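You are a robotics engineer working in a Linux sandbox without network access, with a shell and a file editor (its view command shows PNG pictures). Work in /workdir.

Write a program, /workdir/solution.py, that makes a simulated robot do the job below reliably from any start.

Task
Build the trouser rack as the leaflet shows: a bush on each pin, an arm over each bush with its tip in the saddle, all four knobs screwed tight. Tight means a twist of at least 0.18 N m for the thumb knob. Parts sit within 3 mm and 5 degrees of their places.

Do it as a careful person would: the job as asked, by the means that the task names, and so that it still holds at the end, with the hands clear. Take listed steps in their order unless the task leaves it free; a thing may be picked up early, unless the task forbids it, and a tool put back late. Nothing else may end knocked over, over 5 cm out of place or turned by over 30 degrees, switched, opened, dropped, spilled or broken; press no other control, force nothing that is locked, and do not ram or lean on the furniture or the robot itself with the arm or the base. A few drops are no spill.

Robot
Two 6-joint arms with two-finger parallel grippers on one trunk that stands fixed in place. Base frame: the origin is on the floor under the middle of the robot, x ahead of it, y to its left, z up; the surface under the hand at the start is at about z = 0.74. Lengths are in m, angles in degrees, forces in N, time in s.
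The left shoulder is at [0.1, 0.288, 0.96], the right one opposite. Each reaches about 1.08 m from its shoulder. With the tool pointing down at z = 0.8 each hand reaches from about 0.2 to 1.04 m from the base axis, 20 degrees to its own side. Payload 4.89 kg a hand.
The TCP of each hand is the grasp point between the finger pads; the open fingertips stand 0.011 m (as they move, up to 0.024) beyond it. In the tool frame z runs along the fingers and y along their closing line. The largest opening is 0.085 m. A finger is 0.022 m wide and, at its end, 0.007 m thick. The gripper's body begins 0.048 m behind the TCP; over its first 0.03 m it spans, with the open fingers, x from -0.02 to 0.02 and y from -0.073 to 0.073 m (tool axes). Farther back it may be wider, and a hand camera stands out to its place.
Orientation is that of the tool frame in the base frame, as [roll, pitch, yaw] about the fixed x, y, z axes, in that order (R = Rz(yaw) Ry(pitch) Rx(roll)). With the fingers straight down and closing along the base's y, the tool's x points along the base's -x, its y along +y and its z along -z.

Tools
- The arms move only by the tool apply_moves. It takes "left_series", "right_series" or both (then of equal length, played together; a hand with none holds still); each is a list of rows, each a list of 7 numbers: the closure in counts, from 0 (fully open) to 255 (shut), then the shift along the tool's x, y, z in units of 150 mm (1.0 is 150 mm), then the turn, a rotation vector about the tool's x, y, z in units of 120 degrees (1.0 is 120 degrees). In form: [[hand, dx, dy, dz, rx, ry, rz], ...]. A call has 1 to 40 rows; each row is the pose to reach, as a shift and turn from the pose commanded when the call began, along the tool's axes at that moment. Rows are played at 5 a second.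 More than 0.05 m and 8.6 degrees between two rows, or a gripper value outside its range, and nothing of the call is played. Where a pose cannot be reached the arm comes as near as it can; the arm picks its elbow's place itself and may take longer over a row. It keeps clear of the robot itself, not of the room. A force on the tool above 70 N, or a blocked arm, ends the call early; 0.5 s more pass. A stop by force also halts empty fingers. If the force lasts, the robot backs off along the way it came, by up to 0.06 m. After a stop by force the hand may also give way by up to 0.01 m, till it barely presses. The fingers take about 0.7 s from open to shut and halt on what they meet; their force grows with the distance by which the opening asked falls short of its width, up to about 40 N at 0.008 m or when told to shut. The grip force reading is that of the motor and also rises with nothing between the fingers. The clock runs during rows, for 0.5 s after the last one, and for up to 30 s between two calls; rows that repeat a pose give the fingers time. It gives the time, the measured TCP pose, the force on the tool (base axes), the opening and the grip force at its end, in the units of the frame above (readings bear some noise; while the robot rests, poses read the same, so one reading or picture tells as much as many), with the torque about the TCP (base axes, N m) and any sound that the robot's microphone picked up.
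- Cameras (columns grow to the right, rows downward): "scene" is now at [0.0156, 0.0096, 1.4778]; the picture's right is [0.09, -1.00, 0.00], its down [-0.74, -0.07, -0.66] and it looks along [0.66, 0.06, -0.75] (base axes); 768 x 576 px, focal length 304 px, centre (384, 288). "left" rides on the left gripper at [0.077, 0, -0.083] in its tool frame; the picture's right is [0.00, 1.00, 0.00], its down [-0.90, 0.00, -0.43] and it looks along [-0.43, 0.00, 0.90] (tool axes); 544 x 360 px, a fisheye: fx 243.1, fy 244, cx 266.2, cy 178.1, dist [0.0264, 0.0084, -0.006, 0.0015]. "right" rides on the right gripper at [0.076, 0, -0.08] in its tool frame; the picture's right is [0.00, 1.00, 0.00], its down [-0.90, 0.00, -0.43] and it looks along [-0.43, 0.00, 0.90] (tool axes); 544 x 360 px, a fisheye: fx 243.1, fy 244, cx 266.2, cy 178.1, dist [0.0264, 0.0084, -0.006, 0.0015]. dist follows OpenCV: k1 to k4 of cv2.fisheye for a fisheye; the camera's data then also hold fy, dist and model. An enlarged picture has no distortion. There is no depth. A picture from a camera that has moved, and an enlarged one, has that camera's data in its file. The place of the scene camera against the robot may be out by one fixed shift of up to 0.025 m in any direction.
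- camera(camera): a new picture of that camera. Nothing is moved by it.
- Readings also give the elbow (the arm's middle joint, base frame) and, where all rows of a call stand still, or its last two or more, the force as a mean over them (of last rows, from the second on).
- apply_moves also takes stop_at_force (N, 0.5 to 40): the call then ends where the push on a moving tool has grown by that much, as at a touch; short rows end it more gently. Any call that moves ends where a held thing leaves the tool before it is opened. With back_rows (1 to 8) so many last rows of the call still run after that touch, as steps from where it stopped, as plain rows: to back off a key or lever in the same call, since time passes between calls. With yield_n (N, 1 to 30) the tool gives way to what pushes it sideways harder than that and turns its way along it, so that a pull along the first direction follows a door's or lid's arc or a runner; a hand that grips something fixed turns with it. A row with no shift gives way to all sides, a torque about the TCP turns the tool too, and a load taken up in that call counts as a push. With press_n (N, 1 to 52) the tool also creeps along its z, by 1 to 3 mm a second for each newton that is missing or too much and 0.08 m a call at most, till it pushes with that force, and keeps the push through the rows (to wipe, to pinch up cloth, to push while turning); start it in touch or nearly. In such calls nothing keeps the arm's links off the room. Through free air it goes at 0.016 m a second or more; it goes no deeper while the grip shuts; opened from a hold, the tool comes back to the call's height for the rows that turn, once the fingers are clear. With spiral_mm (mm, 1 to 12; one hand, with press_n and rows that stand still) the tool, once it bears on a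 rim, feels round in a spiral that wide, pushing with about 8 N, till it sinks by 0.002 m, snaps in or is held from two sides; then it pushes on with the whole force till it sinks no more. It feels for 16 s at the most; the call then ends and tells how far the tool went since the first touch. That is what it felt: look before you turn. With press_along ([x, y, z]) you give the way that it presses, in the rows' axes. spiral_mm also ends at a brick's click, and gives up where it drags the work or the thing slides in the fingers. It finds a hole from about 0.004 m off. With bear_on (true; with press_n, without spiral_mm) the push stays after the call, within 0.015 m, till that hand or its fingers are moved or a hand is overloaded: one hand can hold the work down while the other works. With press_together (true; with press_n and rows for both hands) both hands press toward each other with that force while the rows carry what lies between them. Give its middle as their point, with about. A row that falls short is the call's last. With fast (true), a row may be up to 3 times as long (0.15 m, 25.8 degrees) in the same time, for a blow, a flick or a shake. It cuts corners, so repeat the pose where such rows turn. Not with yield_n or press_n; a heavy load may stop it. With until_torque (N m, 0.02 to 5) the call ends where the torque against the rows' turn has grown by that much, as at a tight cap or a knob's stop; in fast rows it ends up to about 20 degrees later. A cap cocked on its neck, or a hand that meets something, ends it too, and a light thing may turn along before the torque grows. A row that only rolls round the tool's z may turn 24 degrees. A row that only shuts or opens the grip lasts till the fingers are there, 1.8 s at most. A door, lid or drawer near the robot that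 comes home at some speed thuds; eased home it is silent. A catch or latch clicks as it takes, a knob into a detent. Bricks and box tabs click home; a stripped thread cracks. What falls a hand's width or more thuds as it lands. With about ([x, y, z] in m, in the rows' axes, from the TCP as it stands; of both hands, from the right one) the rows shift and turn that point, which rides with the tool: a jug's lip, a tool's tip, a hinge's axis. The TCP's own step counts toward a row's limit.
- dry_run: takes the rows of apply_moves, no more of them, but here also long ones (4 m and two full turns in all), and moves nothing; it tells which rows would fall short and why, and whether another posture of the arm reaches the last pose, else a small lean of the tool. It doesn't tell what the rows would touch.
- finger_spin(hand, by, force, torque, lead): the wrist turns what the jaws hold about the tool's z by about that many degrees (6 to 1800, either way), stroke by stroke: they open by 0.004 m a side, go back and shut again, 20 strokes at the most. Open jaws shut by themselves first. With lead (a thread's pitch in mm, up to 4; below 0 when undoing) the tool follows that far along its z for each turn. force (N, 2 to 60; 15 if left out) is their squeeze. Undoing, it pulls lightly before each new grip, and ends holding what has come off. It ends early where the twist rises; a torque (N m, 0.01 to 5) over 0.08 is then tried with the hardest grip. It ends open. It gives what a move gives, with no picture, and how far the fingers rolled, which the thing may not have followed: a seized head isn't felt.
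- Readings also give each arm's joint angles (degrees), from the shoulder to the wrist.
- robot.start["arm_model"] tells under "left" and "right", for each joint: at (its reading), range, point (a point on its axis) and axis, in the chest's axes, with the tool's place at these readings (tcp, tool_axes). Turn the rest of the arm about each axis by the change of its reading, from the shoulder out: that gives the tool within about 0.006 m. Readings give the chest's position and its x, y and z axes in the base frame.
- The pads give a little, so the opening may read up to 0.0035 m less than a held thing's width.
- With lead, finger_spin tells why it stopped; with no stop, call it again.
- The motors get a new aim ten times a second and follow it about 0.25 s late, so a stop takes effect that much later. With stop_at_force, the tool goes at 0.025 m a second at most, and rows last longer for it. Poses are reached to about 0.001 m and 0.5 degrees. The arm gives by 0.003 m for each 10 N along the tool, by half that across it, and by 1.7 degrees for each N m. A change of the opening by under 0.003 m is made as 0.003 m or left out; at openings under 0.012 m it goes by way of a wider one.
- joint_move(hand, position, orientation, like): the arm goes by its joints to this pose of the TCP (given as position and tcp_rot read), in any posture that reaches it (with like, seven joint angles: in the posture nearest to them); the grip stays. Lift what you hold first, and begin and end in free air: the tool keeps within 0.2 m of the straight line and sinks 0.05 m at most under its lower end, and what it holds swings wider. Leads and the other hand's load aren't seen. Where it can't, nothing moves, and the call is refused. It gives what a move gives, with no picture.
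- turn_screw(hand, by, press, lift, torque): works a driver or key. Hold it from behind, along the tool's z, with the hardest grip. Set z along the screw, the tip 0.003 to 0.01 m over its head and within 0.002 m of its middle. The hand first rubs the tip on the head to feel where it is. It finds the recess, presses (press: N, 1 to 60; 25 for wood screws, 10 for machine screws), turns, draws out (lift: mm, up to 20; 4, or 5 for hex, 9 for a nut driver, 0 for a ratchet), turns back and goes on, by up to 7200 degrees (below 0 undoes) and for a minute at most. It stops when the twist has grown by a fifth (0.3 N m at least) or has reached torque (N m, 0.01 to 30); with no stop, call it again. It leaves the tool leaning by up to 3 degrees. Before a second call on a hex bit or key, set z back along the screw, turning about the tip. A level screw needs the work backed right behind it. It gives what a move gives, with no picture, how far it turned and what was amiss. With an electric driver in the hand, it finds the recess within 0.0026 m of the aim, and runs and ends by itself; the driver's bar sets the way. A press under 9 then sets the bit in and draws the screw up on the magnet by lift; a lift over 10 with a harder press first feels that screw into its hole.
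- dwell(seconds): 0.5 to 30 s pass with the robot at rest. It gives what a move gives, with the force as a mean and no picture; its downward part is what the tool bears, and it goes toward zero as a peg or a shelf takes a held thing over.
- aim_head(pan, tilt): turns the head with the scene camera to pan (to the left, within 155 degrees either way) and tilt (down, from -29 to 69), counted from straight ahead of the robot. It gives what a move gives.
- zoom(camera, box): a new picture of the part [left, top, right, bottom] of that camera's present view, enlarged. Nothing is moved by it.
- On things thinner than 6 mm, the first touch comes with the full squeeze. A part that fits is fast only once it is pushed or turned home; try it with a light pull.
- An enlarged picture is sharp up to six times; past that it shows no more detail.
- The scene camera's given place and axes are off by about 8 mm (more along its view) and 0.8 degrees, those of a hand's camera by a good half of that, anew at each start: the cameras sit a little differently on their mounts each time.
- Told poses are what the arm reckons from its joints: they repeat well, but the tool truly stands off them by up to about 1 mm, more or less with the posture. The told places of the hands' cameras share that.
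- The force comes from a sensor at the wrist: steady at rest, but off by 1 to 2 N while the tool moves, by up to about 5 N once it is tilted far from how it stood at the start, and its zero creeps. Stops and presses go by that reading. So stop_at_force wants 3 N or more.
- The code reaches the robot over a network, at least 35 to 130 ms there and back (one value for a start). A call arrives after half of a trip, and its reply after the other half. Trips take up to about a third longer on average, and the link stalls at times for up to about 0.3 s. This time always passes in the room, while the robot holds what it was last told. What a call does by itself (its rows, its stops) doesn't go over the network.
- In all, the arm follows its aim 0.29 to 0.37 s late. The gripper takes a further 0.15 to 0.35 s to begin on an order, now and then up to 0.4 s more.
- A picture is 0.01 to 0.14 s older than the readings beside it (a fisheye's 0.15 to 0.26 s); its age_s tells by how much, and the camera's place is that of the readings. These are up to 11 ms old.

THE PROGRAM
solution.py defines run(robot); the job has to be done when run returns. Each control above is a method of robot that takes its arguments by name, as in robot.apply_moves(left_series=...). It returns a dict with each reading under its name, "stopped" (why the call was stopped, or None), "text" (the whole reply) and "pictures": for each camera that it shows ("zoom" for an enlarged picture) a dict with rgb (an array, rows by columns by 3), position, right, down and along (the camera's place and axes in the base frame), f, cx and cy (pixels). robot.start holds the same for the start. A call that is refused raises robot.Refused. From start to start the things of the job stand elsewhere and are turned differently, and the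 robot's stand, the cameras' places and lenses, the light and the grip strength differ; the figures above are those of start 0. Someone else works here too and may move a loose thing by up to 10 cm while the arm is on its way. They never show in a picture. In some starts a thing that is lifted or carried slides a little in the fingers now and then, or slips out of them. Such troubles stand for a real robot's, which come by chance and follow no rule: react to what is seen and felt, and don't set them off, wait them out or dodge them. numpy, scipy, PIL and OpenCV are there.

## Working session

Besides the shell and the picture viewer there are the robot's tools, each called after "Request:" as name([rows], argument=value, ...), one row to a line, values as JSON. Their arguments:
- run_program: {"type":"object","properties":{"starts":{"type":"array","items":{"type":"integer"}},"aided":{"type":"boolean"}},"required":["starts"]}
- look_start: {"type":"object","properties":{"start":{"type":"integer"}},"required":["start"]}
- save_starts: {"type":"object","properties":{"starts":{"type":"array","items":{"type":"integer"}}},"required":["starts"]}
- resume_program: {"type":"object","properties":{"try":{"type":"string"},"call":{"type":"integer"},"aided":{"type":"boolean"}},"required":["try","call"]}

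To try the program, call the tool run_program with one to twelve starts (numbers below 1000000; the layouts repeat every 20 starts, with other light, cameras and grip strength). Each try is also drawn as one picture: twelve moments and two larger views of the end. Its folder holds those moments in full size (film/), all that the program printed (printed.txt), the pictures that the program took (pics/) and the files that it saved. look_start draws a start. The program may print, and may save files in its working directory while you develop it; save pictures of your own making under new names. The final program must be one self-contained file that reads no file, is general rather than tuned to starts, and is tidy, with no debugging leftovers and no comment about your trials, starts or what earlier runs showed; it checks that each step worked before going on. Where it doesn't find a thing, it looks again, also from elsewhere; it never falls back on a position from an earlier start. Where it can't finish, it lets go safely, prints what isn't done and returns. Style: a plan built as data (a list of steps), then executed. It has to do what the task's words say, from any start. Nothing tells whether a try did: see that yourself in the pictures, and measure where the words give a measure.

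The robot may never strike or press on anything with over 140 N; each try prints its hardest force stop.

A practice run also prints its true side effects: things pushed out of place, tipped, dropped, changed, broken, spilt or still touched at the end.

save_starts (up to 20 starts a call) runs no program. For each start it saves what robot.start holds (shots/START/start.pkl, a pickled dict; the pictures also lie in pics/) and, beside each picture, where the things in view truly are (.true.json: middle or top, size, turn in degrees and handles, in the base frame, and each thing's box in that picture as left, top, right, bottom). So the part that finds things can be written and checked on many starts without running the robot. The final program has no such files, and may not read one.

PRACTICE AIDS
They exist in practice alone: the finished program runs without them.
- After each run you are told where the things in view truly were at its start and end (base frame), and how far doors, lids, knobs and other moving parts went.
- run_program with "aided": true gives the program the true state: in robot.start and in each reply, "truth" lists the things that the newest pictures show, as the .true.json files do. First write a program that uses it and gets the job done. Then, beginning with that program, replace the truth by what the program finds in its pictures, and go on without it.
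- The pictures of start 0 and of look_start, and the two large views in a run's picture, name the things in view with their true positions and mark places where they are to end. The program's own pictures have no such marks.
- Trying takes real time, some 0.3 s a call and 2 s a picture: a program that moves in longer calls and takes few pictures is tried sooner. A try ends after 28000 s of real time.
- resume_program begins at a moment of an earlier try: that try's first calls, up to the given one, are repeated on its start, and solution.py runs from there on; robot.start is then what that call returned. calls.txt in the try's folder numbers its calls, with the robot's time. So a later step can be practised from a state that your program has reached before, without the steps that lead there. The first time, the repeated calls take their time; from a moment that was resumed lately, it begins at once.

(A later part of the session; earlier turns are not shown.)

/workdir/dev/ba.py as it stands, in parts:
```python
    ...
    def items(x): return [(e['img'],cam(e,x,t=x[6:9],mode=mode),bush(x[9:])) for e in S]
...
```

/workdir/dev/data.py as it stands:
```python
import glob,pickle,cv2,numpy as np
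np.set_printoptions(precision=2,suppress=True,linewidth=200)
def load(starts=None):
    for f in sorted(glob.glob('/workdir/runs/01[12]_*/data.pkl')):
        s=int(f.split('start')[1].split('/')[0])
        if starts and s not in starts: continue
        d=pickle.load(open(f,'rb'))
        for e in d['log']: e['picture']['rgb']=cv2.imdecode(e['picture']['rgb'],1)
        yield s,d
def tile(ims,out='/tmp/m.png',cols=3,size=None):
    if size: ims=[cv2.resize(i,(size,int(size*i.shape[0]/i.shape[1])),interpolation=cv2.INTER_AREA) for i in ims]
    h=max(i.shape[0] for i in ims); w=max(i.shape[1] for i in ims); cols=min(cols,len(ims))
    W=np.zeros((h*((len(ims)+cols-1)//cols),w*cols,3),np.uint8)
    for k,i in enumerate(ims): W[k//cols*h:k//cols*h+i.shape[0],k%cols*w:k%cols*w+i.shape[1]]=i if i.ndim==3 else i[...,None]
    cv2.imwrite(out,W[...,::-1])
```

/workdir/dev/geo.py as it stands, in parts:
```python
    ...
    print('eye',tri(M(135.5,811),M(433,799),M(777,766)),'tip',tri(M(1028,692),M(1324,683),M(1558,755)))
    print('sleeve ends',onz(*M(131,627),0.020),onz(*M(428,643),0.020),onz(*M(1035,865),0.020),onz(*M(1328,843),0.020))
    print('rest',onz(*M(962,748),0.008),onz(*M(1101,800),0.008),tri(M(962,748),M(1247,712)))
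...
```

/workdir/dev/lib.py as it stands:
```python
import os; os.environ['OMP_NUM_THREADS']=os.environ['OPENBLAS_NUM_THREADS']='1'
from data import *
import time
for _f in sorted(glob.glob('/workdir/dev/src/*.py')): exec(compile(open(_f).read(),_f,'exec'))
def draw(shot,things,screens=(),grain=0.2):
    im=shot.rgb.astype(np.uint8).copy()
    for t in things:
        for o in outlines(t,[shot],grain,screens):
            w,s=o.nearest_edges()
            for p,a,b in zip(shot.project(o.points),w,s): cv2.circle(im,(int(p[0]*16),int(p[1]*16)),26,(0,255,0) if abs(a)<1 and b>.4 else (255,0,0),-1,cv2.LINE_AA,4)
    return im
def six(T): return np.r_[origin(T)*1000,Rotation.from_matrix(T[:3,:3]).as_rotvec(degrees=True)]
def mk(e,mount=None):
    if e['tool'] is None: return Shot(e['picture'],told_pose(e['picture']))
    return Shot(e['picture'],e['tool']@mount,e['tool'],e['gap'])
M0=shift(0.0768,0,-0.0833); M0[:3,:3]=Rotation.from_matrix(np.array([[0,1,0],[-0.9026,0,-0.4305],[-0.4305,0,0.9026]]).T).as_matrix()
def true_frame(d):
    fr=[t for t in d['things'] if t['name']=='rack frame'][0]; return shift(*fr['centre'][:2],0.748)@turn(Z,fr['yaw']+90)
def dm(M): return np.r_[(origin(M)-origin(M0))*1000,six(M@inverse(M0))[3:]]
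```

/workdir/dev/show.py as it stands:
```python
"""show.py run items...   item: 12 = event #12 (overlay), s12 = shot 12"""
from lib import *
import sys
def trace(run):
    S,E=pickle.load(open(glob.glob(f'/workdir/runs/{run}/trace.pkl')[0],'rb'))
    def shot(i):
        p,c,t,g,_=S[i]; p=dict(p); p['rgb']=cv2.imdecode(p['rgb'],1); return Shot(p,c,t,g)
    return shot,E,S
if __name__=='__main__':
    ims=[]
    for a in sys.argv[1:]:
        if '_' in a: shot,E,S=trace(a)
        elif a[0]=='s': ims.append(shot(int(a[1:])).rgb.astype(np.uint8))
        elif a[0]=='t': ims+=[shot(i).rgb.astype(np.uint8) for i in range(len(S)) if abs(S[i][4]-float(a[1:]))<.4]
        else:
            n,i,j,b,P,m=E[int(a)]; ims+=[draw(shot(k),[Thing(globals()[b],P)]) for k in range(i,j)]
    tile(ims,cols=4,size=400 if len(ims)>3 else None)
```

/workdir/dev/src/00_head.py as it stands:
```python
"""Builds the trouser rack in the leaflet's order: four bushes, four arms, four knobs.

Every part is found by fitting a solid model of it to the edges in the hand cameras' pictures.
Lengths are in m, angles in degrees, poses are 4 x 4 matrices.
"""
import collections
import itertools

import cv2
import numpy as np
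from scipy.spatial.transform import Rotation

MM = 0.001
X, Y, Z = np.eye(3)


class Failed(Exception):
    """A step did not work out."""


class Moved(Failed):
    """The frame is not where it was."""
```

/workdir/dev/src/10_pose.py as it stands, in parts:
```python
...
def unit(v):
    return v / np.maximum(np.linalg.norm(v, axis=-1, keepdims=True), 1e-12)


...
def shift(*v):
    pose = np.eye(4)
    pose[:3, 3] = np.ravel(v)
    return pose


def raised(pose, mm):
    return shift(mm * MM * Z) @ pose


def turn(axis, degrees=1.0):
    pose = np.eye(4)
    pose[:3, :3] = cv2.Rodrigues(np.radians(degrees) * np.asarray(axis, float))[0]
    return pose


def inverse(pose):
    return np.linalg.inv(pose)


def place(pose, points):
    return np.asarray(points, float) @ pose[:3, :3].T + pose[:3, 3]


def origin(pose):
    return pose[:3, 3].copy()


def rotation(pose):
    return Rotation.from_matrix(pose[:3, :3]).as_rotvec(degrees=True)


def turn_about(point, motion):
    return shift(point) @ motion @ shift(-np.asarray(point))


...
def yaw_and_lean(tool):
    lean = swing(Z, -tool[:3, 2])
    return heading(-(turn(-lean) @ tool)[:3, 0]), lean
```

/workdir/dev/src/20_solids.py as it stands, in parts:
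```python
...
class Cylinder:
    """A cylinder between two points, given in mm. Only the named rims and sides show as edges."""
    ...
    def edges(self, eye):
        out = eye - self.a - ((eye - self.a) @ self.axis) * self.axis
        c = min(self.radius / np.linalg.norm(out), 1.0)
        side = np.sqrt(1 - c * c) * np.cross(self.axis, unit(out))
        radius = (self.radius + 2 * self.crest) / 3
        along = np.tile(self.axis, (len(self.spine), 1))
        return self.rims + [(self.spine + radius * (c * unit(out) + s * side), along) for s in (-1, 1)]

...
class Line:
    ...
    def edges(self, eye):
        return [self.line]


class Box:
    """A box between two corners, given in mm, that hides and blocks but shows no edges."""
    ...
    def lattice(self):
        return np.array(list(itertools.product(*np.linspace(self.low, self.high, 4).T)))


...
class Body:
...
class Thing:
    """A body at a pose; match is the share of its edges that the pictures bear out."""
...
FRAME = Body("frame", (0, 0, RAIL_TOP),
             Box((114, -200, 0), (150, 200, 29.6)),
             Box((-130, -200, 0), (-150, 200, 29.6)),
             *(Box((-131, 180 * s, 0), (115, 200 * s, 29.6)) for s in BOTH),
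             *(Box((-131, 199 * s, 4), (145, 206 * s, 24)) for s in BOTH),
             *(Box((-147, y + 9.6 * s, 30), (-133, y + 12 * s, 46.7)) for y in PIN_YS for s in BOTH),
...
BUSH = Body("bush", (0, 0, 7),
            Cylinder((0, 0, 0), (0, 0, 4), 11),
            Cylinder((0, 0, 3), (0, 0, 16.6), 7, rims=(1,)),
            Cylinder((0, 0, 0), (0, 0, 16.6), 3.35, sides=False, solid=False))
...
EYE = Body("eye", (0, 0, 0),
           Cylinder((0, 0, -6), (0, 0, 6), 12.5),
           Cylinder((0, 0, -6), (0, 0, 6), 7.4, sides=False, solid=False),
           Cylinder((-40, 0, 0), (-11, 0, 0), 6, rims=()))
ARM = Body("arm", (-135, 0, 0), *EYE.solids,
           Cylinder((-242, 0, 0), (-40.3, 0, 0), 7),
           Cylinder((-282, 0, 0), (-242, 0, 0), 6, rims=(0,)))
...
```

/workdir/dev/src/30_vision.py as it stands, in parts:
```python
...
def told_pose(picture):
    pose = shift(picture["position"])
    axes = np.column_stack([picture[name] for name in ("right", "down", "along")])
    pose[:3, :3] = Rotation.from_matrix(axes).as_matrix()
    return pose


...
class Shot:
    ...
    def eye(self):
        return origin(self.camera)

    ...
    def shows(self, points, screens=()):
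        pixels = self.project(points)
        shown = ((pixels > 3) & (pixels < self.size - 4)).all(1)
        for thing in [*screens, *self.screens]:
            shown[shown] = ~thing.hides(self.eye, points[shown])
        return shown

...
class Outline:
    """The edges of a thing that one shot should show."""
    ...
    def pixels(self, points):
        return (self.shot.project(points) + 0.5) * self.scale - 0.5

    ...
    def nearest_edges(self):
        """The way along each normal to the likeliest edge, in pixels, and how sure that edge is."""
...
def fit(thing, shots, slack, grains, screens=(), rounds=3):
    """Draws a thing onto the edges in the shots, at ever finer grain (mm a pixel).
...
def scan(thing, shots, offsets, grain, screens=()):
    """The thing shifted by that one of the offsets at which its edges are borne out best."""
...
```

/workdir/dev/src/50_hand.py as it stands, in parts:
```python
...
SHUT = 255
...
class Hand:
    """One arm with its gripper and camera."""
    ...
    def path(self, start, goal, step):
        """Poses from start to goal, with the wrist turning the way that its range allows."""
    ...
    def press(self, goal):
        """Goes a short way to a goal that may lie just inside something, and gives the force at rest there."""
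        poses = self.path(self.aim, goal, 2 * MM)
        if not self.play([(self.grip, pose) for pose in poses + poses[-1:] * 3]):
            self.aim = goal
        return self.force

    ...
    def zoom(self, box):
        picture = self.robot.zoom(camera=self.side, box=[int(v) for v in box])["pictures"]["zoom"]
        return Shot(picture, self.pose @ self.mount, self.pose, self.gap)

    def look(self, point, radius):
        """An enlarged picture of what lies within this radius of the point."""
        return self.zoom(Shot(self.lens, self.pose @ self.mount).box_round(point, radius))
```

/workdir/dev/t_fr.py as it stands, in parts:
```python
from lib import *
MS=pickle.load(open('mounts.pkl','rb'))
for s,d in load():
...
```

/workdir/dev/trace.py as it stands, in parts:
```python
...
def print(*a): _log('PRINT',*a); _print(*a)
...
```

```bash
cd /workdir/runs; head -20 013_start3/log.txt | cut -c1-200; echo ...; grep -A26 "true up the right" 013_start3/log.txt | cut -c1-200; echo; head -26 013_start7/log.txt | cut -c1-200; tail -2 013_start7/log.txt | cut -c1-100
```

```text
   7.8 carry_out ===== spot the frame True [451.5   1.5 748.   -0.   -0.   -1.4] 0.33 real 9 call 4
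  16.9 carry_out ===== see the right hand's fingers True [-2.45 -4.5  -1.78 -0.    0.   -0.  ] real 16 call 6
  26.7 carry_out ===== see the left hand's fingers True [ 3.45  0.21 -1.83 -0.    0.    0.  ] real 23 call 9
  32.9 carry_out ===== find the frame True [526.3  10.1 748.    0.   -0.    0.1] 0.44 real 29 call 13
  39.6 survey s4 b[-154  235]0.84 b[-108  252]0.75 a[ 16 314]0.99 a[ 13 382]0.98 k[ 59 254]1.19 k[ -1 265]1.10
  48.8 examine #0 bush [-155.5  235.2    0.8] tilt 0.3 hd 0.1 m 0.50 | truth d[ 0.2 -0.1 -0.2] t0
  48.8 choose [-155.4  235.4   29.8] yaw 0 lean [-0.  0.] room 6.8 floor 6.2
  56.7 feel False F [ 0.  -0.2  0.3] err [ 0.2 -0.3  0.3]
  60.0 gauge #1 [ 0.05 -0.04 29.05] axis [ 0.4 -0.3 -0.2] gap 13.7 m 0.74 | truth d[ 0.4  0.7 -0.1] t0
  60.0 choose [132.3 135.1  59. ] yaw -15 lean [-0.  0.] room 6.5 floor 36.1
  67.0 sight #2 pin [132.03 135.     0.  ] m 0.42 frame [525.41  10.   748.41   0.14]
  69.6 gauge #3 [ 0.05 -0.03 29.05] axis [ 0.4 -0.3 -0.2] gap 13.7 m 0.76 | truth d[-0.1  0.  -0.5] t0
  73.4 press F [-0.4  0.   0.1] err [-0.09 -0.34  0.34]
  75.3 feel False F [-0.1 -0.1  2.2] err [-0.4 -0.2  0.7]
  75.3 slide_on True free [-0.1  0.2  0.1]
  85.4 examine #4 bush [131.4 134.3  31.2] tilt 0.3 hd -0.0 m 0.52 | truth d[-0.6 -0.4  0.6] t0
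  85.4 carry_out ===== put the bush on the outer left pin True  real 89 call 44
  90.8 survey s16 b[-106  252]0.75 a[ 16 314]0.99 a[ 15 382]0.98 k[ 61 254]1.18 k[  0 265]1.11
  99.8 examine #5 bush [-106.5  252.3    0.8] tilt 0.4 hd 44.9 m 0.46 | truth d[0.3 0.1 0.2] t0
  99.8 choose [-106.5  252.5   29.8] yaw -0 lean [-0. -0.] room 17.9 floor 6.1
...
 265.7 carry_out ===== true up the right camera True [-1.99 -4.5  -2.21 -0.3  -0.31 -0.05] real 277 call 148
 294.1 carry_out ===== true up the left camera True [ 3.24  0.26 -1.57 -0.25 -0.03 -0.15] real 300 call 159
 300.7 survey s62 a[ 16 317]0.99 a[ 13 383]0.98 k[ 61 256]1.17 k[  0 268]1.09
 308.9 examine #20 arm [135.6 317.1  15.6] tilt 0.1 hd 0.8 m 0.61 | truth d[ 0.1 -1.   0.9] t0
 308.9 choose [ 80.5 316.5  29.1] yaw 1 lean [ 0. -0.] room 21.8 floor 6.0
 315.4 feel False F [0.1 0.4 0. ] err [-0.3 -0.1  0. ]
 318.8 gauge #21 [-56.12   0.28  14.41] axis [1.1 0.  0.1] gap 13.2 m 0.66 | truth d[ 1.1 -0.2 -2.2] t0
 318.8 choose [ 76.2 134.9  55.5] yaw -0 lean [0. 1.] room 22.0 floor 32.3
 325.4 sight #22 bush [132.03  44.53  30.  ] m 0.45 frame [526.17  10.8  747.85   0.14]
 331.7 sight #23 bush [131.62 134.55  30.  ] m 0.48 frame [525.49  10.6  748.74   0.14]
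 334.1 gauge #24 [-56.62   0.27  14.69] axis [0.9 0.1 0.2] gap 13.2 m 0.65 | truth d[ 1.7 -0.  -2.6] t1
 338.1 press F [ 0.   0.4 -0.6] err [0.2  0.33 0.68]
 339.7 STOP call 188 stopped in row 3 (left hand): the force on the tool changed by as much as was asked; the commanded pose now lies on the row's line, as far along as the tool got
 339.7 feel True F [ 1.4  0.1 -1.1] err [0.5 0.3 4.7]
 339.7 slide_on False free [ 0.3  0.7 -1.2]
 342.5 gauge #25 [-56.56   0.12  12.54] axis [ 3.  -0.3  0. ] gap 13.2 m 0.63 | truth d[ 2.3 -0.3 -1.6] t1
 346.5 press F [ 3.2  0.  -0.1] err [ 0.36 -0.2   0.12]
 348.0 STOP call 195 stopped in row 3 (left hand): the force on the tool changed by as much as was asked; the commanded pose now lies on the row's line, as far along as the tool got
 348.0 feel True F [ 0.6 -0.1 -0.3] err [0.1 0.3 4.4]
 348.0 slide_on False free [ 3.1  0.2 -0.3]
 350.9 gauge #26 [-56.05   0.17   9.87] axis [ 5.3 -1.2  0.1] gap 13.2 m 0.66 | truth d[ 2.1  0.5 -1.9] t3
 354.9 press F [ 0.2  0.4 -0.8] err [0.23 0.17 0.06]
 356.4 STOP call 202 stopped in row 3 (left hand): the force on the tool changed by as much as was asked; the commanded pose now lies on the row's line, as far along as the tool got
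 356.4 feel True F [-0.2  0.6  0.5] err [0.6 0.1 4.1]
 356.4 slide_on False free [ 0.4  0.6 -1.1]
 359.5 gauge #27 [-55.75   0.11   7.2 ] axis [ 7.7 -2.5 -0. ] gap 13.2 m 0.69 | truth d[ 2.2 -0.  -1.5] t6
 363.5 press F [ 3.2  0.8 -0.1] err [ 0.6  -0.33  0.53]

   7.4 carry_out ===== spot the frame True [625.4  33.2 748.   -0.   -0.    0.4] 0.63 real 9 call 4
  16.8 carry_out ===== see the right hand's fingers True [ 2.53  3.06 -4.73  0.   -0.   -0.  ] real 15 call 6
  26.8 carry_out ===== see the left hand's fingers True [-3.32  0.86 -2.27 -0.   -0.    0.  ] real 23 call 9
  32.9 carry_out ===== find the frame True [625.5  11.1 748.    0.   -0.    0. ] 0.52 real 29 call 13
  37.4 survey s4 b[-177  160]0.96 b[-177  214]0.90 a[  7 452]1.00 a[ 16 314]0.99 k[ 94 251]0.99 k[ 25 251]0.89
  46.8 examine #0 bush [-174.7  159.7   -1.8] tilt 31.4 hd 180.0 m 0.63 | truth d[ 1.1 -0.2  0.2] t32
  46.8 choose [-189.8  159.7   23. ] yaw -15 lean [  0. -31.] room 15.7 floor 3.7
  56.5 feel False F [ 1.1  0.1 -0.1] err [ 0.5 -0.3  0.4]
  59.9 gauge #1 [ 0.19  0.08 29.3 ] axis [ -0.1  -0.2 -15. ] gap 14.1 m 0.64 | truth d[ 1.4 -0.2 -0.6] t32
  59.9 choose [132.1 135.   59.3] yaw -15 lean [-0. -0.] room 6.8 floor 36.4
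  67.4 sight #2 pin [132.03 134.91  -0.  ] m 0.23 frame [624.88  10.63 744.46   0.01]
  69.8 gauge #3 [ 0.1   0.06 29.26] axis [  0.4  -0.2 -15. ] gap 14.1 m 0.69 | truth d[ 0.4  0.1 -0.7] t1
  73.5 press F [-0.1 -0.7 -0.1] err [ 0.34 -0.33 -0.22]
  75.7 STOP call 36 stopped in row 6 (left hand): the force on the tool changed by as much as was asked; the commanded pose now lies on the row's line, as far along as the tool got
  75.7 feel True F [ 0.9 -0.2  0.9] err [ 0.6 -0.6  5.1]
  75.7 slide_on False free [-0.3 -0.4 -0.1]
  78.7 gauge #4 [ 0.14  0.06 29.17] axis [  0.3  -0.2 -15. ] gap 14.1 m 0.69 | truth d[ 0.4  0.3 -0.3] t0
  82.5 press F [ 0.  -0.4  0.2] err [-0.18 -0.23 -0.34]
  84.6 STOP call 42 stopped in row 6 (left hand): the force on the tool changed by as much as was asked; the commanded pose now lies on the row's line, as far along as the tool got
  84.6 feel True F [0.6 0.  0.4] err [ 0.4 -0.1  5.4]
  84.6 slide_on False free [-0.3  1.   2.6]
  87.7 gauge #5 [ 0.18  0.05 29.11] axis [  0.2  -0.2 -15. ] gap 14.1 m 0.69 | truth d[-0.  -0.3 -0.6] t0
  91.5 press F [ 0.4  0.2 -0.5] err [-0.16 -0.04  0.02]
  93.6 STOP call 48 stopped in row 6 (left hand): the force on the tool changed by as much as was asked; the commanded pose now lies on the row's line, as far along as the tool got
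  93.6 feel True F [ 0.7 -0.3  0.5] err [ 0.3 -0.1  5.1]
  93.6 slide_on False free [ 0.2  1.1 -0.6]
 777.9 carry_out ===== take the hands clear True  real 1374 call 501
 777.9 PRINT Not done: put the bush on the outer left pin; put the bush on the inner left pin; put t
```

```bash
cd /workdir/dev; python3 show.py 013_start3 21 22 23 013_start7 2
```

```text
(no output)
```

View /tmp/m.png

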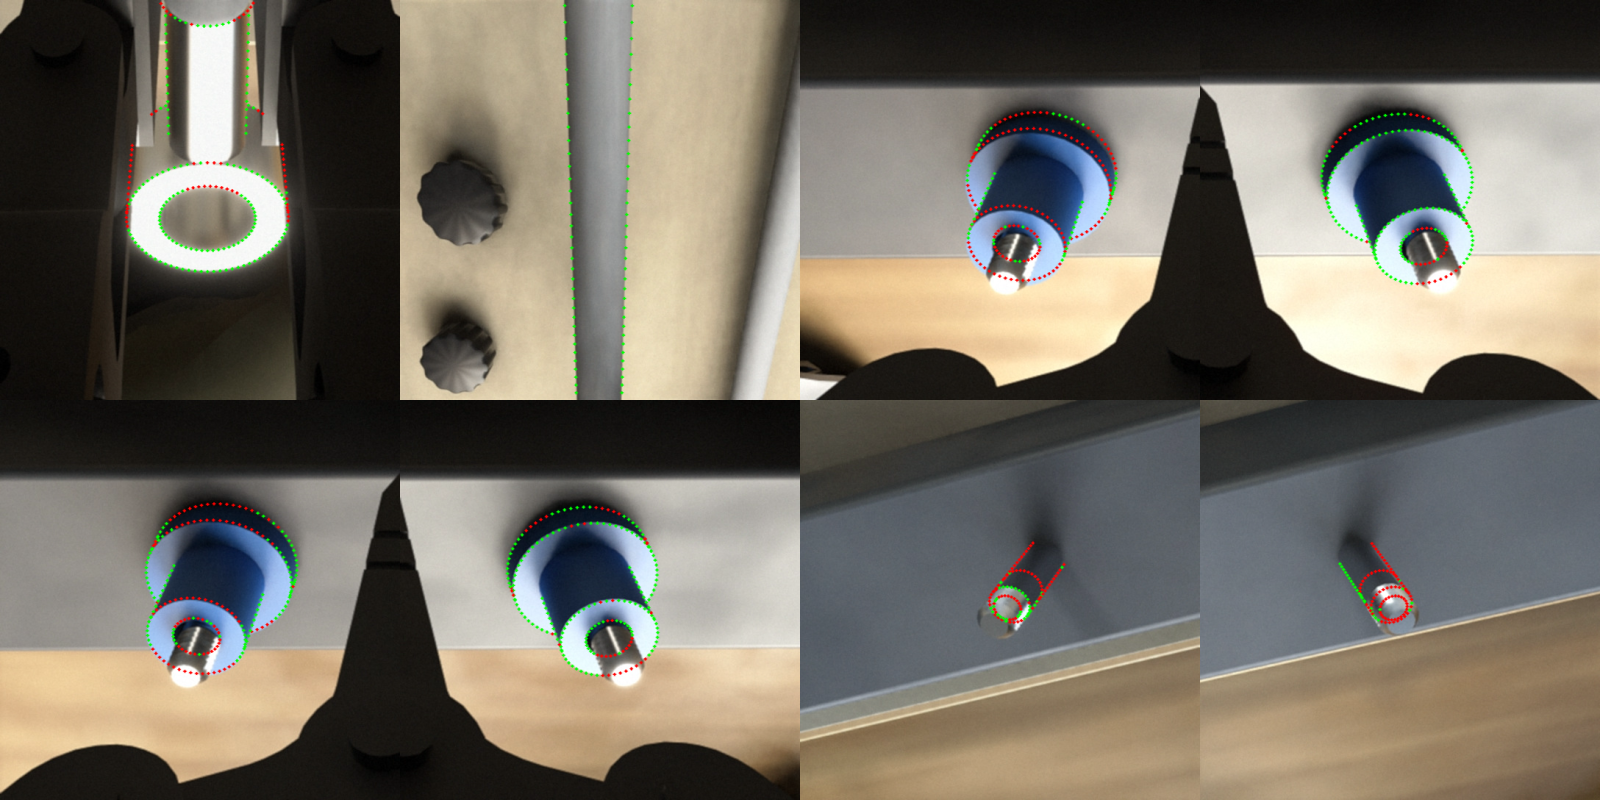

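```bash
cd /workdir/dev; cat > /tmp/v.py <<'E'
import sys; sys.path.insert(0,'/workdir/dev')
from show import *
shot,E,S=trace('013_start3')
print([(i,e[0],e[1],e[2]) for i,e in enumerate(E[18:25],18)])
def single(i,b):
    sh=shot(i); f=fit(scan(b,[sh],lattice((3,3,0),.5),.5),[sh],(1,1,1,0,0,0),(.5,.3,.15))
    u=unit(f.middle-sh.eye); p=f.middle+u*(b.middle[2]-f.middle[2])/u[2]
    y,l=yaw_and_lean(sh.tool)
    print(i,(origin(sh.tool)-b.middle)*1000,'%.2f'%y,l[:2],'on plane',(p-b.middle)[:2]*1000,'dz %.2f m %.2f'%((f.middle-b.middle)[2]*1000,f.match))
b=Thing(BUSH,E[23][4])
M=inverse(S[E[23][1]][2])@S[E[23][1]][1]
for i in range(57,62):
    S[i]=(S[i][0],S[i][2]@M,*S[i][2:]); single(i,b)
for k in (23,22):
    for i in range(E[k][1],E[k][2]): single(i,Thing(BUSH,E[k][4]))
for k in (4,9,0,5):
    for i in range(E[k][1],E[k][2]): S[i]=(S[i][0],S[i][2]@M,*S[i][2:]); single(i,Thing(BUSH,E[k][4]))
for i in range(57,72): print(i,six(inverse(S[i][2])@told_pose(S[i][0])@inverse(M0)),S[i][0].get('age_s'))
E
python3 /tmp/v.py
```

```text
[(18, 'gauge', 48, 49), (19, 'examine', 49, 52), (20, 'examine', 64, 66), (21, 'gauge', 67, 69), (22, 'sight', 69, 71), (23, 'sight', 71, 73), (24, 'gauge', 73, 75)]
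57 [-0.08 -1.87 71.86] 79.90 [0.12 0.08] on plane [ 0.16 -0.22] dz 0.38 m 0.72
58 [-0.28 48.53 71.56] -0.30 [-0.1  0.1] on plane [-0.06 -0.35] dz -0.30 m 0.73
59 [  0.02  -1.97 151.86] -0.30 [-0.1  0.1] on plane [ 0.06 -0.33] dz 0.20 m 0.71
60 [  0.82 -51.47  71.26] 0.10 [0.1 0. ] on plane [-0.06 -0.39] dz -0.21 m 0.73
61 [ 0.42 -1.97 71.96] -80.00 [-0.21  0.06] on plane [ 0.15 -0.43] dz 0.22 m 0.74
71 [-54.78  57.93  72.36] -0.00 [0. 1.] on plane [ 0.38 -0.09] dz 0.05 m 0.75
72 [-55.08 -62.27  72.56] 0.00 [-0.1  1. ] on plane [-0.21 -0.07] dz 0.08 m 0.75
69 [-55.5   57.85  72.55] 0.00 [-0.1  1. ] on plane [ 0.93 -0.3 ] dz 0.72 m 0.72
70 [-55.2  -61.75  73.05] 0.00 [-0.1  0.9] on plane [0.02 0.  ] dz 0.68 m 0.66
13 [ 0.67 45.68 78.82] 0.20 [-0.3 -0.2] on plane [0.19 0.53] dz -0.40 m 0.69
14 [  0.87 -44.32  78.72] 0.20 [-0.1 -0.1] on plane [-0.03  0.4 ] dz -0.44 m 0.69
15 [ 0.77  1.08 78.82] 59.90 [-0.19 -0.12] on plane [0.25 0.47] dz -0.34 m 0.68
25 [-0.31 46.07 79.93] 0.20 [0.1 0.1] on plane [0.1  0.53] dz 0.33 m 0.68
26 [ -0.61 -44.83  79.83] 0.10 [0.1 0.1] on plane [-0.29  0.52] dz 0.18 m 0.66
27 [-0.41  0.57 79.43] 60.10 [-0.22  0.01] on plane [-0.16  0.35] dz 0.52 m 0.67
5 [  0.77  45.56 102.36] -0.10 [ 0.1 -0. ] on plane [0.22 0.63] dz 0.13 m 0.68
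6 [  1.07 -44.64 102.16] -0.10 [ 0.1 -0. ] on plane [-0.06  0.44] dz -0.27 m 0.68
7 [  1.17   0.56 102.36] 60.30 [ 0.26 -0.15] on plane [-0.08  0.55] dz -0.31 m 0.69
17 [ -0.61  44.79 102.33] 0.10 [-0.1 -0. ] on plane [0.12 0.62] dz -0.18 m 0.67
18 [  0.19 -45.41 102.23] 0.10 [0.1 0.1] on plane [-0.48  0.53] dz -0.44 m 0.66
19 [ -0.51  -0.01 102.23] 60.30 [0.05 0.09] on plane [-0.28  0.43] dz -0.46 m 0.68
57 [-0.01 -0.2   0.07  0.02  0.01 -0.06] 0.24
58 [-0.16  0.15 -0.17 -0.01 -0.08 -0.06] 0.253
59 [-0.15  0.3   0.14 -0.03 -0.07 -0.08] 0.249
60 [ 0.12  0.22 -0.17 -0.06 -0.05 -0.04] 0.227
61 [ 0.37  0.2   0.23 -0.09  0.07 -0.06] 0.24
62 [-0.6   0.38  0.   -0.09 -0.07 -0.07] 0.236
63 [-0.31  0.02 -0.   -0.06 -0.08 -0.06] 0.238
64 [-0.12  0.22 -0.   -0.01 -0.   -0.  ] 0.255
65 [-0.04 -0.07 -0.02 -0.01 -0.01 -0.01] 0.233
66 [-0.03  0.02 -0.04 -0.07 -0.06 -0.04] 0.256
67 [ 0.11  0.07  0.11 -0.06 -0.07 -0.08] 0.252
68 [ 0.11  0.07  0.11 -0.06 -0.07 -0.08] 0.255
69 [ 0.32  0.09 -0.31 -0.08 -0.03 -0.09] 0.232
70 [-0.08  0.36  0.   -0.06  0.   -0.09] 0.254
71 [ 0.06  0.17  0.13  0.01 -0.07 -0.07] 0.237
```

```bash
cd /workdir/dev; cat > t_noise.py <<'E'
from show import *
from scipy.optimize import least_squares
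for run in sys.argv[1:]:
  shot,E,S=trace(run); sets={}
  for k,e in enumerate(E):
    if e[3]=='BUSH' and e[0] in('examine','sight') and e[5]>.4:
        b=Thing(BUSH,e[4]); side=int(S[e[1]][2][1,3]>0.03)
        for i in range(e[1],e[2]):
            sh=shot(i); f=fit(b,[sh],(1,1,1,.3,.3,0),(.5,.3,.15))
            if f.match>.5: sets.setdefault(side,[]).append((k,place(inverse(sh.camera),f.middle),sh.tool,told_pose(sh.picture),sh.camera,b.middle))
  for side,O in sets.items():
    ks=sorted({o[0] for o in O}); D=np.array([six(inverse(o[2])@o[3]@inverse(M0)) for o in O]); d=D.mean(0); TM=shift(d[:3]*MM)@turn(d[3:])@M0
    M=inverse(O[0][2])@O[0][4]; row=[]
    for wp,wr in ((0,0),(1,1),(.5,.5),(0,1),(1,0),(.5,1)):
        def tool(o):
            e=inverse(o[2])@o[3]@inverse(TM); return o[2]@shift(origin(e)*wp)@turn(rotation(e)*wr)
        T=[tool(o) for o in O]
        def res(x):
            m=shift(x[:3]*MM)@turn_about(.02*Z,turn(x[3:6]))@M; r=[x[:6]*.01]
            for o,t in zip(O,T):
                j=6+3*ks.index(o[0]); dd=(place(inverse(t@m),o[5]+x[j:j+3]*MM)-o[1])/MM; u=unit(o[1]); r.append(dd-.8*(dd@u)*u)
            return np.concatenate(r)
        r=least_squares(res,np.zeros(6+3*len(ks))); row.append('%.3f'%np.sqrt((r.fun**2).sum()/(2*len(O)-5-3*len(ks))))
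        if wp==wr!=.5: row.append(r.x[:6])
    print(run,side,len(O),'sd',D.std(0),*row)
E
python3 t_noise.py 013_start3 013_start7
```

```text
013_start3 1 26 sd [0.18 0.15 0.16 0.04 0.03 0.03] 0.140 [-0.71  0.1  -2.54 -0.26  0.39  0.09] 0.144 [-0.99 -0.08 -4.15 -0.34  0.34  0.03] 0.116 0.141 0.132 0.123
013_start3 0 9 sd [0.12 0.19 0.07 0.02 0.04 0.03] 0.189 [ -0.28   0.12 -11.31  -0.28   0.23  -0.01] 0.103 [-1.01  0.36 -7.67 -0.23  0.55 -0.03] 0.129 0.173 0.111 0.124
013_start7 1 15 sd [0.14 0.18 0.18 0.04 0.05 0.02] 0.124 [ 3.54  0.36 -7.24  0.18 -2.52  0.26] 0.185 [ 1.65  0.47 -6.97  0.15 -1.    0.31] 0.121 0.111 0.193 0.118
```

```bash
cd /workdir/dev
cat src/00_head.py src/10_pose.py src/20_solids.py src/30_vision.py src/50_hand.py > ../solution.py; cat >> ../solution.py <<'E'
def run(robot):
    np.set_printoptions(precision=1,suppress=True)
    robot.start['pictures']=robot.camera(camera='left')['pictures']
    h=Hand(robot,'left'); top=shift(.0012,0,-.0025)@h.pose
    f0=h.press(raised(top,2)); out=open('log.txt','w')
    for d in (2,4,5.3,7,10):
        c=raised(top,-d); f=h.press(c)-f0; row=['d%.1f'%d,f]
        for ax in (0,1):
            for s in (1,-1):
                a=s*(2 if d<3 else 1.5 if d<5 else 1.1)
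                f=h.press(shift(a*MM*np.eye(3)[ax])@c)-f0; row+=['|','xy'[ax],'%.2f'%((h.pose-c)[ax,3]*1000),f]
            h.press(c)
        print(*row,file=out,flush=True)
    for d in (11.5,12.5,13.5): print(d,h.press(raised(top,-d))-f0,(h.pose-top)[:3,3]*1000,file=out,flush=True)
E
sed -n 184,189p ../runs/013_start3/calls.txt
```

```text
184 334.2 s zoom
185 334.3 s zoom
186 336.2 s apply_moves
187 338.1 s apply_moves
188 339.7 s apply_moves
189 341.2 s apply_moves
```

Request:
resume_program(try="013_start3", call=186, aided=true)

```text
start 3: the program ran to its end; ended at 401 s after 40 calls; force stops 0; side effects: none; picture: runs/014_start3/film.png
truly, at the start (base frame, m): rack frame middle [0.525, 0.01, 0.775], turned -90.0 degrees; nylon bush middle [0.37, 0.245, 0.756], turned 110.0 degrees; trouser arm middle [0.525, 0.325, 0.762], turned -90.0 degrees; nylon bush middle [0.418, 0.262, 0.756], turned -167.0 degrees; trouser arm middle [0.525, 0.39, 0.762], turned -90.0 degrees; nylon bush middle [0.37, -0.257, 0.756], turned -39.0 degrees; trouser arm middle [0.525, -0.305, 0.762], turned -90.0 degrees; nylon bush middle [0.542, -0.419, 0.756], turned -167.0 degrees; trouser arm middle [0.525, -0.37, 0.762], turned -90.0 degrees; thumb knob middle [0.534, 0.275, 0.756], turned 126.0 degrees; thumb knob middle [0.596, 0.264, 0.756], turned -171.0 degrees; thumb knob middle [0.514, -0.234, 0.756], turned -102.0 degrees; thumb knob middle [0.619, -0.414, 0.756], turned -29.0 degrees; cream work board middle [0.525, 0.01, 0.748], turned -90.0 degrees; white lounge t-shirt middle [0.838, -0.083, 0.784], its own corners (two of the hem, then the upper outer ends) [[0.932, -0.075, 0.743], [0.828, -0.101, 0.742], [0.919, 0.046, 0.752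], [0.907, -0.142, 0.741]], the middle of its top edge [0.728, -0.051, 0.745], 12% lying open; rack leaflet middle [0.885, -0.424, 0.873], turned -94.0 degrees
truly, at the end (base frame, m): rack frame middle [0.525, 0.01, 0.775], turned -90.0 degrees; nylon bush middle [0.656, 0.145, 0.786], turned 95.0 degrees; trouser arm middle [0.521, 0.145, 0.789], turned -90.0 degrees; nylon bush middle [0.657, 0.055, 0.786], turned 178.0 degrees; trouser arm middle [0.525, 0.39, 0.762], turned -90.0 degrees; nylon bush middle [0.657, -0.125, 0.786], turned -24.0 degrees; trouser arm middle [0.525, -0.305, 0.762], turned -90.0 degrees; nylon bush middle [0.657, -0.035, 0.786], turned -137.0 degrees; trouser arm middle [0.525, -0.37, 0.762], turned -90.0 degrees; thumb knob middle [0.534, 0.275, 0.756], turned 126.0 degrees; thumb knob middle [0.596, 0.264, 0.756], turned -171.0 degrees; thumb knob middle [0.514, -0.234, 0.756], turned -102.0 degrees; thumb knob middle [0.619, -0.414, 0.756], turned -29.0 degrees; cream work board middle [0.525, 0.01, 0.748], turned -90.0 degrees; olive lounge shorts middle [0.849, 0.234, 0.77], its own corners (two of the hem, then the upper outer ends) [[0.898, 0.226, 0.741], [0.894, 0.337, 0.741], [0.778, 0.359, 0.744], [0.752, 0.218, 0.743]], the middle of its top edge [0.826, 0.316, 0.741], 19% lying open; white lounge t-shirt middle [0.838, -0.083, 0.784], its own corners (two of the hem, then the upper outer ends) [[0.932, -0.075, 0.743], [0.828, -0.101, 0.742], [0.919, 0.046, 0.752], [0.907, -0.142, 0.741]], the middle of its top edge [0.728, -0.051, 0.745], 12% lying open
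```

```bash
cd /workdir/dev; cat ../runs/014*/log.txt; cat > t_dim.py <<'E'
from lib import *
MS=pickle.load(open('mounts.pkl','rb')); R={}
def C(*a,**k): return Cylinder(*a,solid=False,**k)
probes={'eye outer':lambda d:C((0,0,-6),(0,0,6),12.5+d,rims=(1,),sides=False),'eye low':lambda d:C((0,0,-6),(0,0,6),12.5+d,rims=(0,),sides=False),'bore':lambda d:C((0,0,-6),(0,0,6),7.4+d,rims=(1,),sides=False),
 'rod':lambda d:C((-39,0,0),(-15,0,0),6+d,rims=()),'sleeve':lambda d:C((-75,0,0),(-42,0,0),7+d,rims=()),'sleeve end':lambda d:C((-75,0,0),(-40.3+d,0,0),7,rims=(1,),sides=False)}
for s,d in load([1,5,7,8,13,17]):
  F=Thing(FRAME,true_frame(d))
  for side in ('left','right'):
    Ey=[e for e in d['log'] if e['tag']=='eye' and e['side']==side]
    for k in range(0,len(Ey),2):
        t=Ey[k]['thing']; shots=[mk(x,MS[s,side]) for x in Ey[k:k+2]]
        if t['tilt']>1: continue
        a=Thing(EYE,shift(t['centre'])@turn(Z,t['yaw']+90)@shift(.1355,0,0))
        a=fit(scan(a,shots,lattice((4,4,4),1),.6),shots,(2,2,2,0,0,1),(.6,.3,.15))
        if a.match<.4: continue
        for sh in shots:
            b=fit(a,[sh],(.3,.3,0,0,0,0),(.2,.15))
            for n,p in probes.items():
                ds=np.arange(-.6,.61,.05); o0=Thing(Body('p',(0,0,0),ARM.solids[0],Box((0,0,0),(.1,.1,.1))),b.pose); sc=[]
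                P,_=Thing(Body('p',(0,0,0),p(0)),b.pose).edges(sh.eye); vis=sh.shows(P,[Thing(ARM,b.pose)])
                T=Thing(Body('p',(0,0,0),p(0),Box((0,0,0),(.1,.1,.1))),b.pose); o=Outline(T,sh,.1*MM,[Thing(ARM,b.pose)])
                if len(o.points)<5: continue
                P2,_=Thing(Body('p',(0,0,0),p(.01)),b.pose).edges(sh.eye)
                sl=((o.pixels(P2[vis])-o.pixels(o.points))*o.normals).sum(1)*100; w,su=o.nearest_edges(); ok=(su>.6)&(abs(sl)>3)
                if ok.sum()>3: R.setdefault(n,[]).append(np.median((w/sl)[ok]))
for n,v in R.items(): print(n,len(v),np.percentile(v,[10,25,50,75,90]))
E
python3 t_dim.py
```

```text
d2.0 [-0.2  0.3  0. ] | x 1.80 [-0.1 -0.1  0.1] | x -2.30 [ 0.4  0.5 -0.1] | y 1.60 [-0.1  0.1 -0.1] | y -2.60 [0.  0.3 0. ]
d4.0 [ 0.   0.5 -0.5] | x 0.90 [-0.1  0.  -0.3] | x -1.20 [0.  0.1 0.1] | y 1.30 [0.2 0.2 0. ] | y -1.90 [ 0.2  0.6 -0.7]
d5.3 [ 0.   0.2 -0.3] | x 0.80 [-0.1 -0.1 -0.4] | x -1.40 [ 0.2  0.  -0.1] | y 0.80 [ 0.1  0.1 -0.2] | y -1.20 [ 0.   0.  -0.1]
d7.0 [-0.1  0.4 -0.3] | x 0.90 [ 0.1  0.3 -0.2] | x -1.20 [ 0.2  0.1 -0.1] | y 1.10 [ 0.2  0.1 -0.2] | y -1.10 [0.3 0.4 0. ]
d10.0 [0.3 0.  0.2] | x 0.50 [ 0.2 -0.1  0. ] | x -1.40 [ 0.1  0.  -0.1] | y 0.80 [ 0.3  0.  -0.1] | y -1.10 [ 0.3  0.2 -0.6]
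11.5 [0.2 0.2 0. ] [ -0.6   0.1 -11.5]
12.5 [ 0.3  0.  -0.3] [ -0.5  -0.1 -12.5]
13.5 [ 0.1  0.1 -0.1] [ -0.6  -0.2 -13.3]
eye outer 38 [-0.04 -0.02  0.02  0.06  0.09]
eye low 38 [-0.04 -0.01  0.01  0.03  0.07]
bore 38 [-0.07 -0.06 -0.04 -0.02 -0.  ]
rod 38 [-0.03 -0.02 -0.01  0.01  0.02]
sleeve 35 [-0.43 -0.39 -0.28 -0.19 -0.03]
sleeve end 38 [-0.07 -0.01  0.08  0.16  0.2 ]
```

```bash
cd /workdir/dev
cat src/00_head.py src/10_pose.py src/20_solids.py src/30_vision.py src/50_hand.py > ../solution.py; cat >> ../solution.py <<'E'
def run(robot):
    np.set_printoptions(precision=1,suppress=True)
    robot.start['pictures']=robot.camera(camera='left')['pictures']
    h=Hand(robot,'left'); top=shift(0,0,-.0025)@h.pose
    f0=h.press(raised(top,2)); out=open('log.txt','w')
    def go(x,y,d):
        f=h.press(shift(x*MM,y*MM,-d*MM)@top)-f0; print((h.pose-top)[:3,3]*1000,f,h.reply['left_ft_torque'],file=out,flush=True); return f
    for d in (4,6,7,8,9,10,11):
        if go(0,0,d)[2]>3: break
    h.look(place(h.pose,[-.055,0,.014]),.03); h.zoom([130,0,400,270])
    go(1.5,0,5); go(1.5,0,11)
    for x,y in ((3,0),(4,0),(0,0),(-1,0),(1.5,1.5),(1.5,2.5),(1.5,-1.5),(1.5,-2.5)): go(x,y,11)
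    for d in (13,14,15,16): go(1.5,0,d)
E
```

```text
(no output)
```

Request:
resume_program(try="013_start3", call=186, aided=true)

```text
start 3: the program ran to its end; ended at 375 s after 25 calls; force stops 0; side effects: none; picture: runs/015_start3/film.png
truly, at the start (base frame, m): rack frame middle [0.525, 0.01, 0.775], turned -90.0 degrees; nylon bush middle [0.37, 0.245, 0.756], turned 110.0 degrees; trouser arm middle [0.525, 0.325, 0.762], turned -90.0 degrees; nylon bush middle [0.418, 0.262, 0.756], turned -167.0 degrees; trouser arm middle [0.525, 0.39, 0.762], turned -90.0 degrees; nylon bush middle [0.37, -0.257, 0.756], turned -39.0 degrees; trouser arm middle [0.525, -0.305, 0.762], turned -90.0 degrees; nylon bush middle [0.542, -0.419, 0.756], turned -167.0 degrees; trouser arm middle [0.525, -0.37, 0.762], turned -90.0 degrees; thumb knob middle [0.534, 0.275, 0.756], turned 126.0 degrees; thumb knob middle [0.596, 0.264, 0.756], turned -171.0 degrees; thumb knob middle [0.514, -0.234, 0.756], turned -102.0 degrees; thumb knob middle [0.619, -0.414, 0.756], turned -29.0 degrees; cream work board middle [0.525, 0.01, 0.748], turned -90.0 degrees; white lounge t-shirt middle [0.838, -0.083, 0.784], its own corners (two of the hem, then the upper outer ends) [[0.932, -0.075, 0.743], [0.828, -0.101, 0.742], [0.919, 0.046, 0.752], [0.907, -0.142, 0.741]], the middle of its top edge [0.728, -0.051, 0.745], 12% lying open; rack leaflet middle [0.885, -0.424, 0.873], turned -94.0 degrees
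truly, at the end (base frame, m): rack frame middle [0.525, 0.01, 0.775], turned -90.0 degrees; nylon bush middle [0.657, 0.146, 0.786], turned 94.0 degrees; trouser arm middle [0.521, 0.146, 0.791], turned -90.0 degrees; nylon bush middle [0.657, 0.055, 0.786], turned 178.0 degrees; trouser arm middle [0.525, 0.39, 0.762], turned -90.0 degrees; nylon bush middle [0.657, -0.125, 0.786], turned -24.0 degrees; trouser arm middle [0.525, -0.305, 0.762], turned -90.0 degrees; nylon bush middle [0.657, -0.035, 0.786], turned -137.0 degrees; trouser arm middle [0.525, -0.37, 0.762], turned -90.0 degrees; thumb knob middle [0.534, 0.275, 0.756], turned 126.0 degrees; thumb knob middle [0.596, 0.264, 0.756], turned -171.0 degrees; thumb knob middle [0.514, -0.234, 0.756], turned -102.0 degrees; thumb knob middle [0.619, -0.414, 0.756], turned -29.0 degrees; cream work board middle [0.525, 0.01, 0.748], turned -90.0 degrees; olive lounge shorts middle [0.849, 0.234, 0.77], its own corners (two of the hem, then the upper outer ends) [[0.898, 0.226, 0.741], [0.894, 0.337, 0.741], [0.778, 0.359, 0.744], [0.752, 0.218, 0.743]], the middle of its top edge [0.826, 0.316, 0.741], 19% lying open; white lounge t-shirt middle [0.838, -0.083, 0.784], its own corners (two of the hem, then the upper outer ends) [[0.932, -0.075, 0.743], [0.828, -0.101, 0.742], [0.919, 0.046, 0.752], [0.907, -0.142, 0.741]], the middle of its top edge [0.728, -0.051, 0.745], 12% lying open
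```

```bash
cd /workdir/runs; cat 015*/log.txt; grep -A70 "gauge #24" 013_start3/log.txt | grep -E "feel|gauge" | cut -c1-130 | head -18
```

```text
[ 0.2 -0.2 -4.1] [-0.1  0.1  0. ] [-0.06, -0.01, 0.0]
[ 0.3 -0.3 -6.3] [-0.1  0.2 -0.1] [-0.08, -0.03, 0.0]
[ 0.1 -0.2 -7.3] [-0.3  0.1  0.2] [-0.07, -0.04, 0.0]
[ 0.2 -0.1 -8.4] [-0.1  0.1  0.5] [-0.07, -0.02, 0.0]
[ 0.2  0.  -9.4] [-0.2  0.1 -0.2] [-0.07, -0.03, 0.0]
[  0.3   0.  -10.5] [-0.1  0.  -0.2] [-0.04, -0.02, 0.0]
[  0.   -0.1 -11.1] [-0.4  0.2 -0.2] [-0.08, -0.06, 0.02]
[ 1.   0.  -5.3] [-0.5  0.3 -0.4] [-0.1, -0.08, 0.0]
[  0.9   0.  -10.6] [-0.2  0.1  0. ] [-0.07, -0.04, 0.01]
[  2.5  -0.3 -11.4] [-0.4  0.   0. ] [-0.06, -0.05, 0.0]
[  3.7  -0.2 -11.4] [-0.2  0.1 -0.2] [-0.09, -0.02, 0.01]
[ -0.2   0.  -11.7] [ 0.   0.3 -0.2] [-0.09, -0.03, 0.01]
[ -1.3  -0.1 -11.7] [ 0.3  0.4 -0.3] [-0.11, 0.02, 0.02]
[  0.8   1.4 -11.6] [-0.1  0.4 -0.2] [-0.1, -0.02, 0.02]
[  0.8   1.8 -11.5] [-0.3 -0.1 -0.2] [-0.04, -0.06, -0.01]
[  0.9  -1.8 -11.7] [-0.3  0.6 -0.4] [-0.13, -0.03, 0.02]
[  0.7  -2.8 -11.7] [-0.4  0.5 -0.4] [-0.13, -0.04, 0.0]
[  0.8  -0.6 -13.7] [-0.3  0.  -0.3] [-0.04, -0.05, 0.01]
[  0.7  -0.8 -14.7] [-0.2  0.   0. ] [-0.04, -0.02, 0.01]
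[  0.6  -0.7 -15.6] [-0.2  0.   0.1] [-0.05, -0.01, 0.0]
[  0.8  -0.6 -16.6] [-0.3  0.3 -0.1] [-0.1, -0.05, 0.0]
 334.1 gauge #24 [-56.62   0.27  14.69] axis [0.9 0.1 0.2] gap 13.2 m 0.65 | truth d[ 1.7 -0.  -2.6] t1
 339.7 feel True F [ 1.4  0.1 -1.1] err [0.5 0.3 4.7]
 342.5 gauge #25 [-56.56   0.12  12.54] axis [ 3.  -0.3  0. ] gap 13.2 m 0.63 | truth d[ 2.3 -0.3 -1.6] t1
 348.0 feel True F [ 0.6 -0.1 -0.3] err [0.1 0.3 4.4]
 350.9 gauge #26 [-56.05   0.17   9.87] axis [ 5.3 -1.2  0.1] gap 13.2 m 0.66 | truth d[ 2.1  0.5 -1.9] t3
 356.4 feel True F [-0.2  0.6  0.5] err [0.6 0.1 4.1]
 359.5 gauge #27 [-55.75   0.11   7.2 ] axis [ 7.7 -2.5 -0. ] gap 13.2 m 0.69 | truth d[ 2.2 -0.  -1.5] t6
 365.0 feel True F [ 1.3  0.4 -1.4] err [0.4 0.2 4.5]
 367.9 gauge #28 [-55.53   0.19   5.11] axis [ 9.7 -4.7  0.1] gap 13.2 m 0.74 | truth d[ 1.8 -0.1 -1.8] t8
 373.6 feel True F [0.4 0.5 1.1] err [-0.  -0.4  3.8]
 376.6 gauge #29 [-56.04   0.37   5.76] axis [  8.8 -12.2   0.3] gap 13.2 m 0.75 | truth d[ 1.9  0.  -2.3] t14
 382.3 feel True F [ 0.8  1.2 -1.1] err [0.3 0.  4.7]
 385.4 gauge #30 [-55.61   0.27   5.2 ] axis [  8.9 -14.4   0.1] gap 12.9 m 0.76 | truth d[ 1.5 -0.1 -1.9] t16
 391.3 feel True F [-0.2  0.8 -0.6] err [-0.1 -0.1  4. ]
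 394.5 gauge #31 [-55.49   0.31   4.73] axis [  9.2 -15.2   0.2] gap 12.9 m 0.77 | truth d[ 1.6 -0.1 -1.8] t17
 400.2 feel False F [-1.   1.3  6.4] err [0.7 0.1 3.7]
 403.5 gauge #32 [-55.52   0.4    5.01] axis [  8.8 -15.4   0.3] gap 12.9 m 0.75 | truth d[ 1.9  0.7 -2.2] t17
 411.0 feel True F [0.6 0.3 1. ] err [ 0.2 -0.1  3.6]
```

```bash
cd /workdir/dev
cat src/00_head.py src/10_pose.py src/20_solids.py src/30_vision.py src/50_hand.py > ../solution.py; cat >> ../solution.py <<'E'
def run(robot):
    np.set_printoptions(precision=1,suppress=True)
    robot.start['pictures']=robot.camera(camera='left')['pictures']
    h=Hand(robot,'left'); h.grip=SHUT; top=shift(0,0,-.0025)@h.pose
    f0=h.press(raised(top,2)); out=open('log.txt','w'); print(h.reply['left_ft_torque'],file=out)
    def go(x,y,d):
        f=h.press(shift(x*MM,y*MM,-d*MM)@top)-f0; print((x,y,d),(h.pose-top)[:3,3]*1000,f,h.reply['left_ft_torque'],file=out,flush=True); return f
    for d in (4,7):
        for x,y in ((1.5,0),(0,0),(3,0),(1.5,1.3),(1.5,-1.3),(1.5,0)): go(x,y,d)
    for d in (8,9,10,11,13,14,15,16):
        if go(1.5,0,d)[2]>4: break
    h.look(place(h.pose,[-.055,0,.014]),.03)
E
```

```text
(no output)
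```

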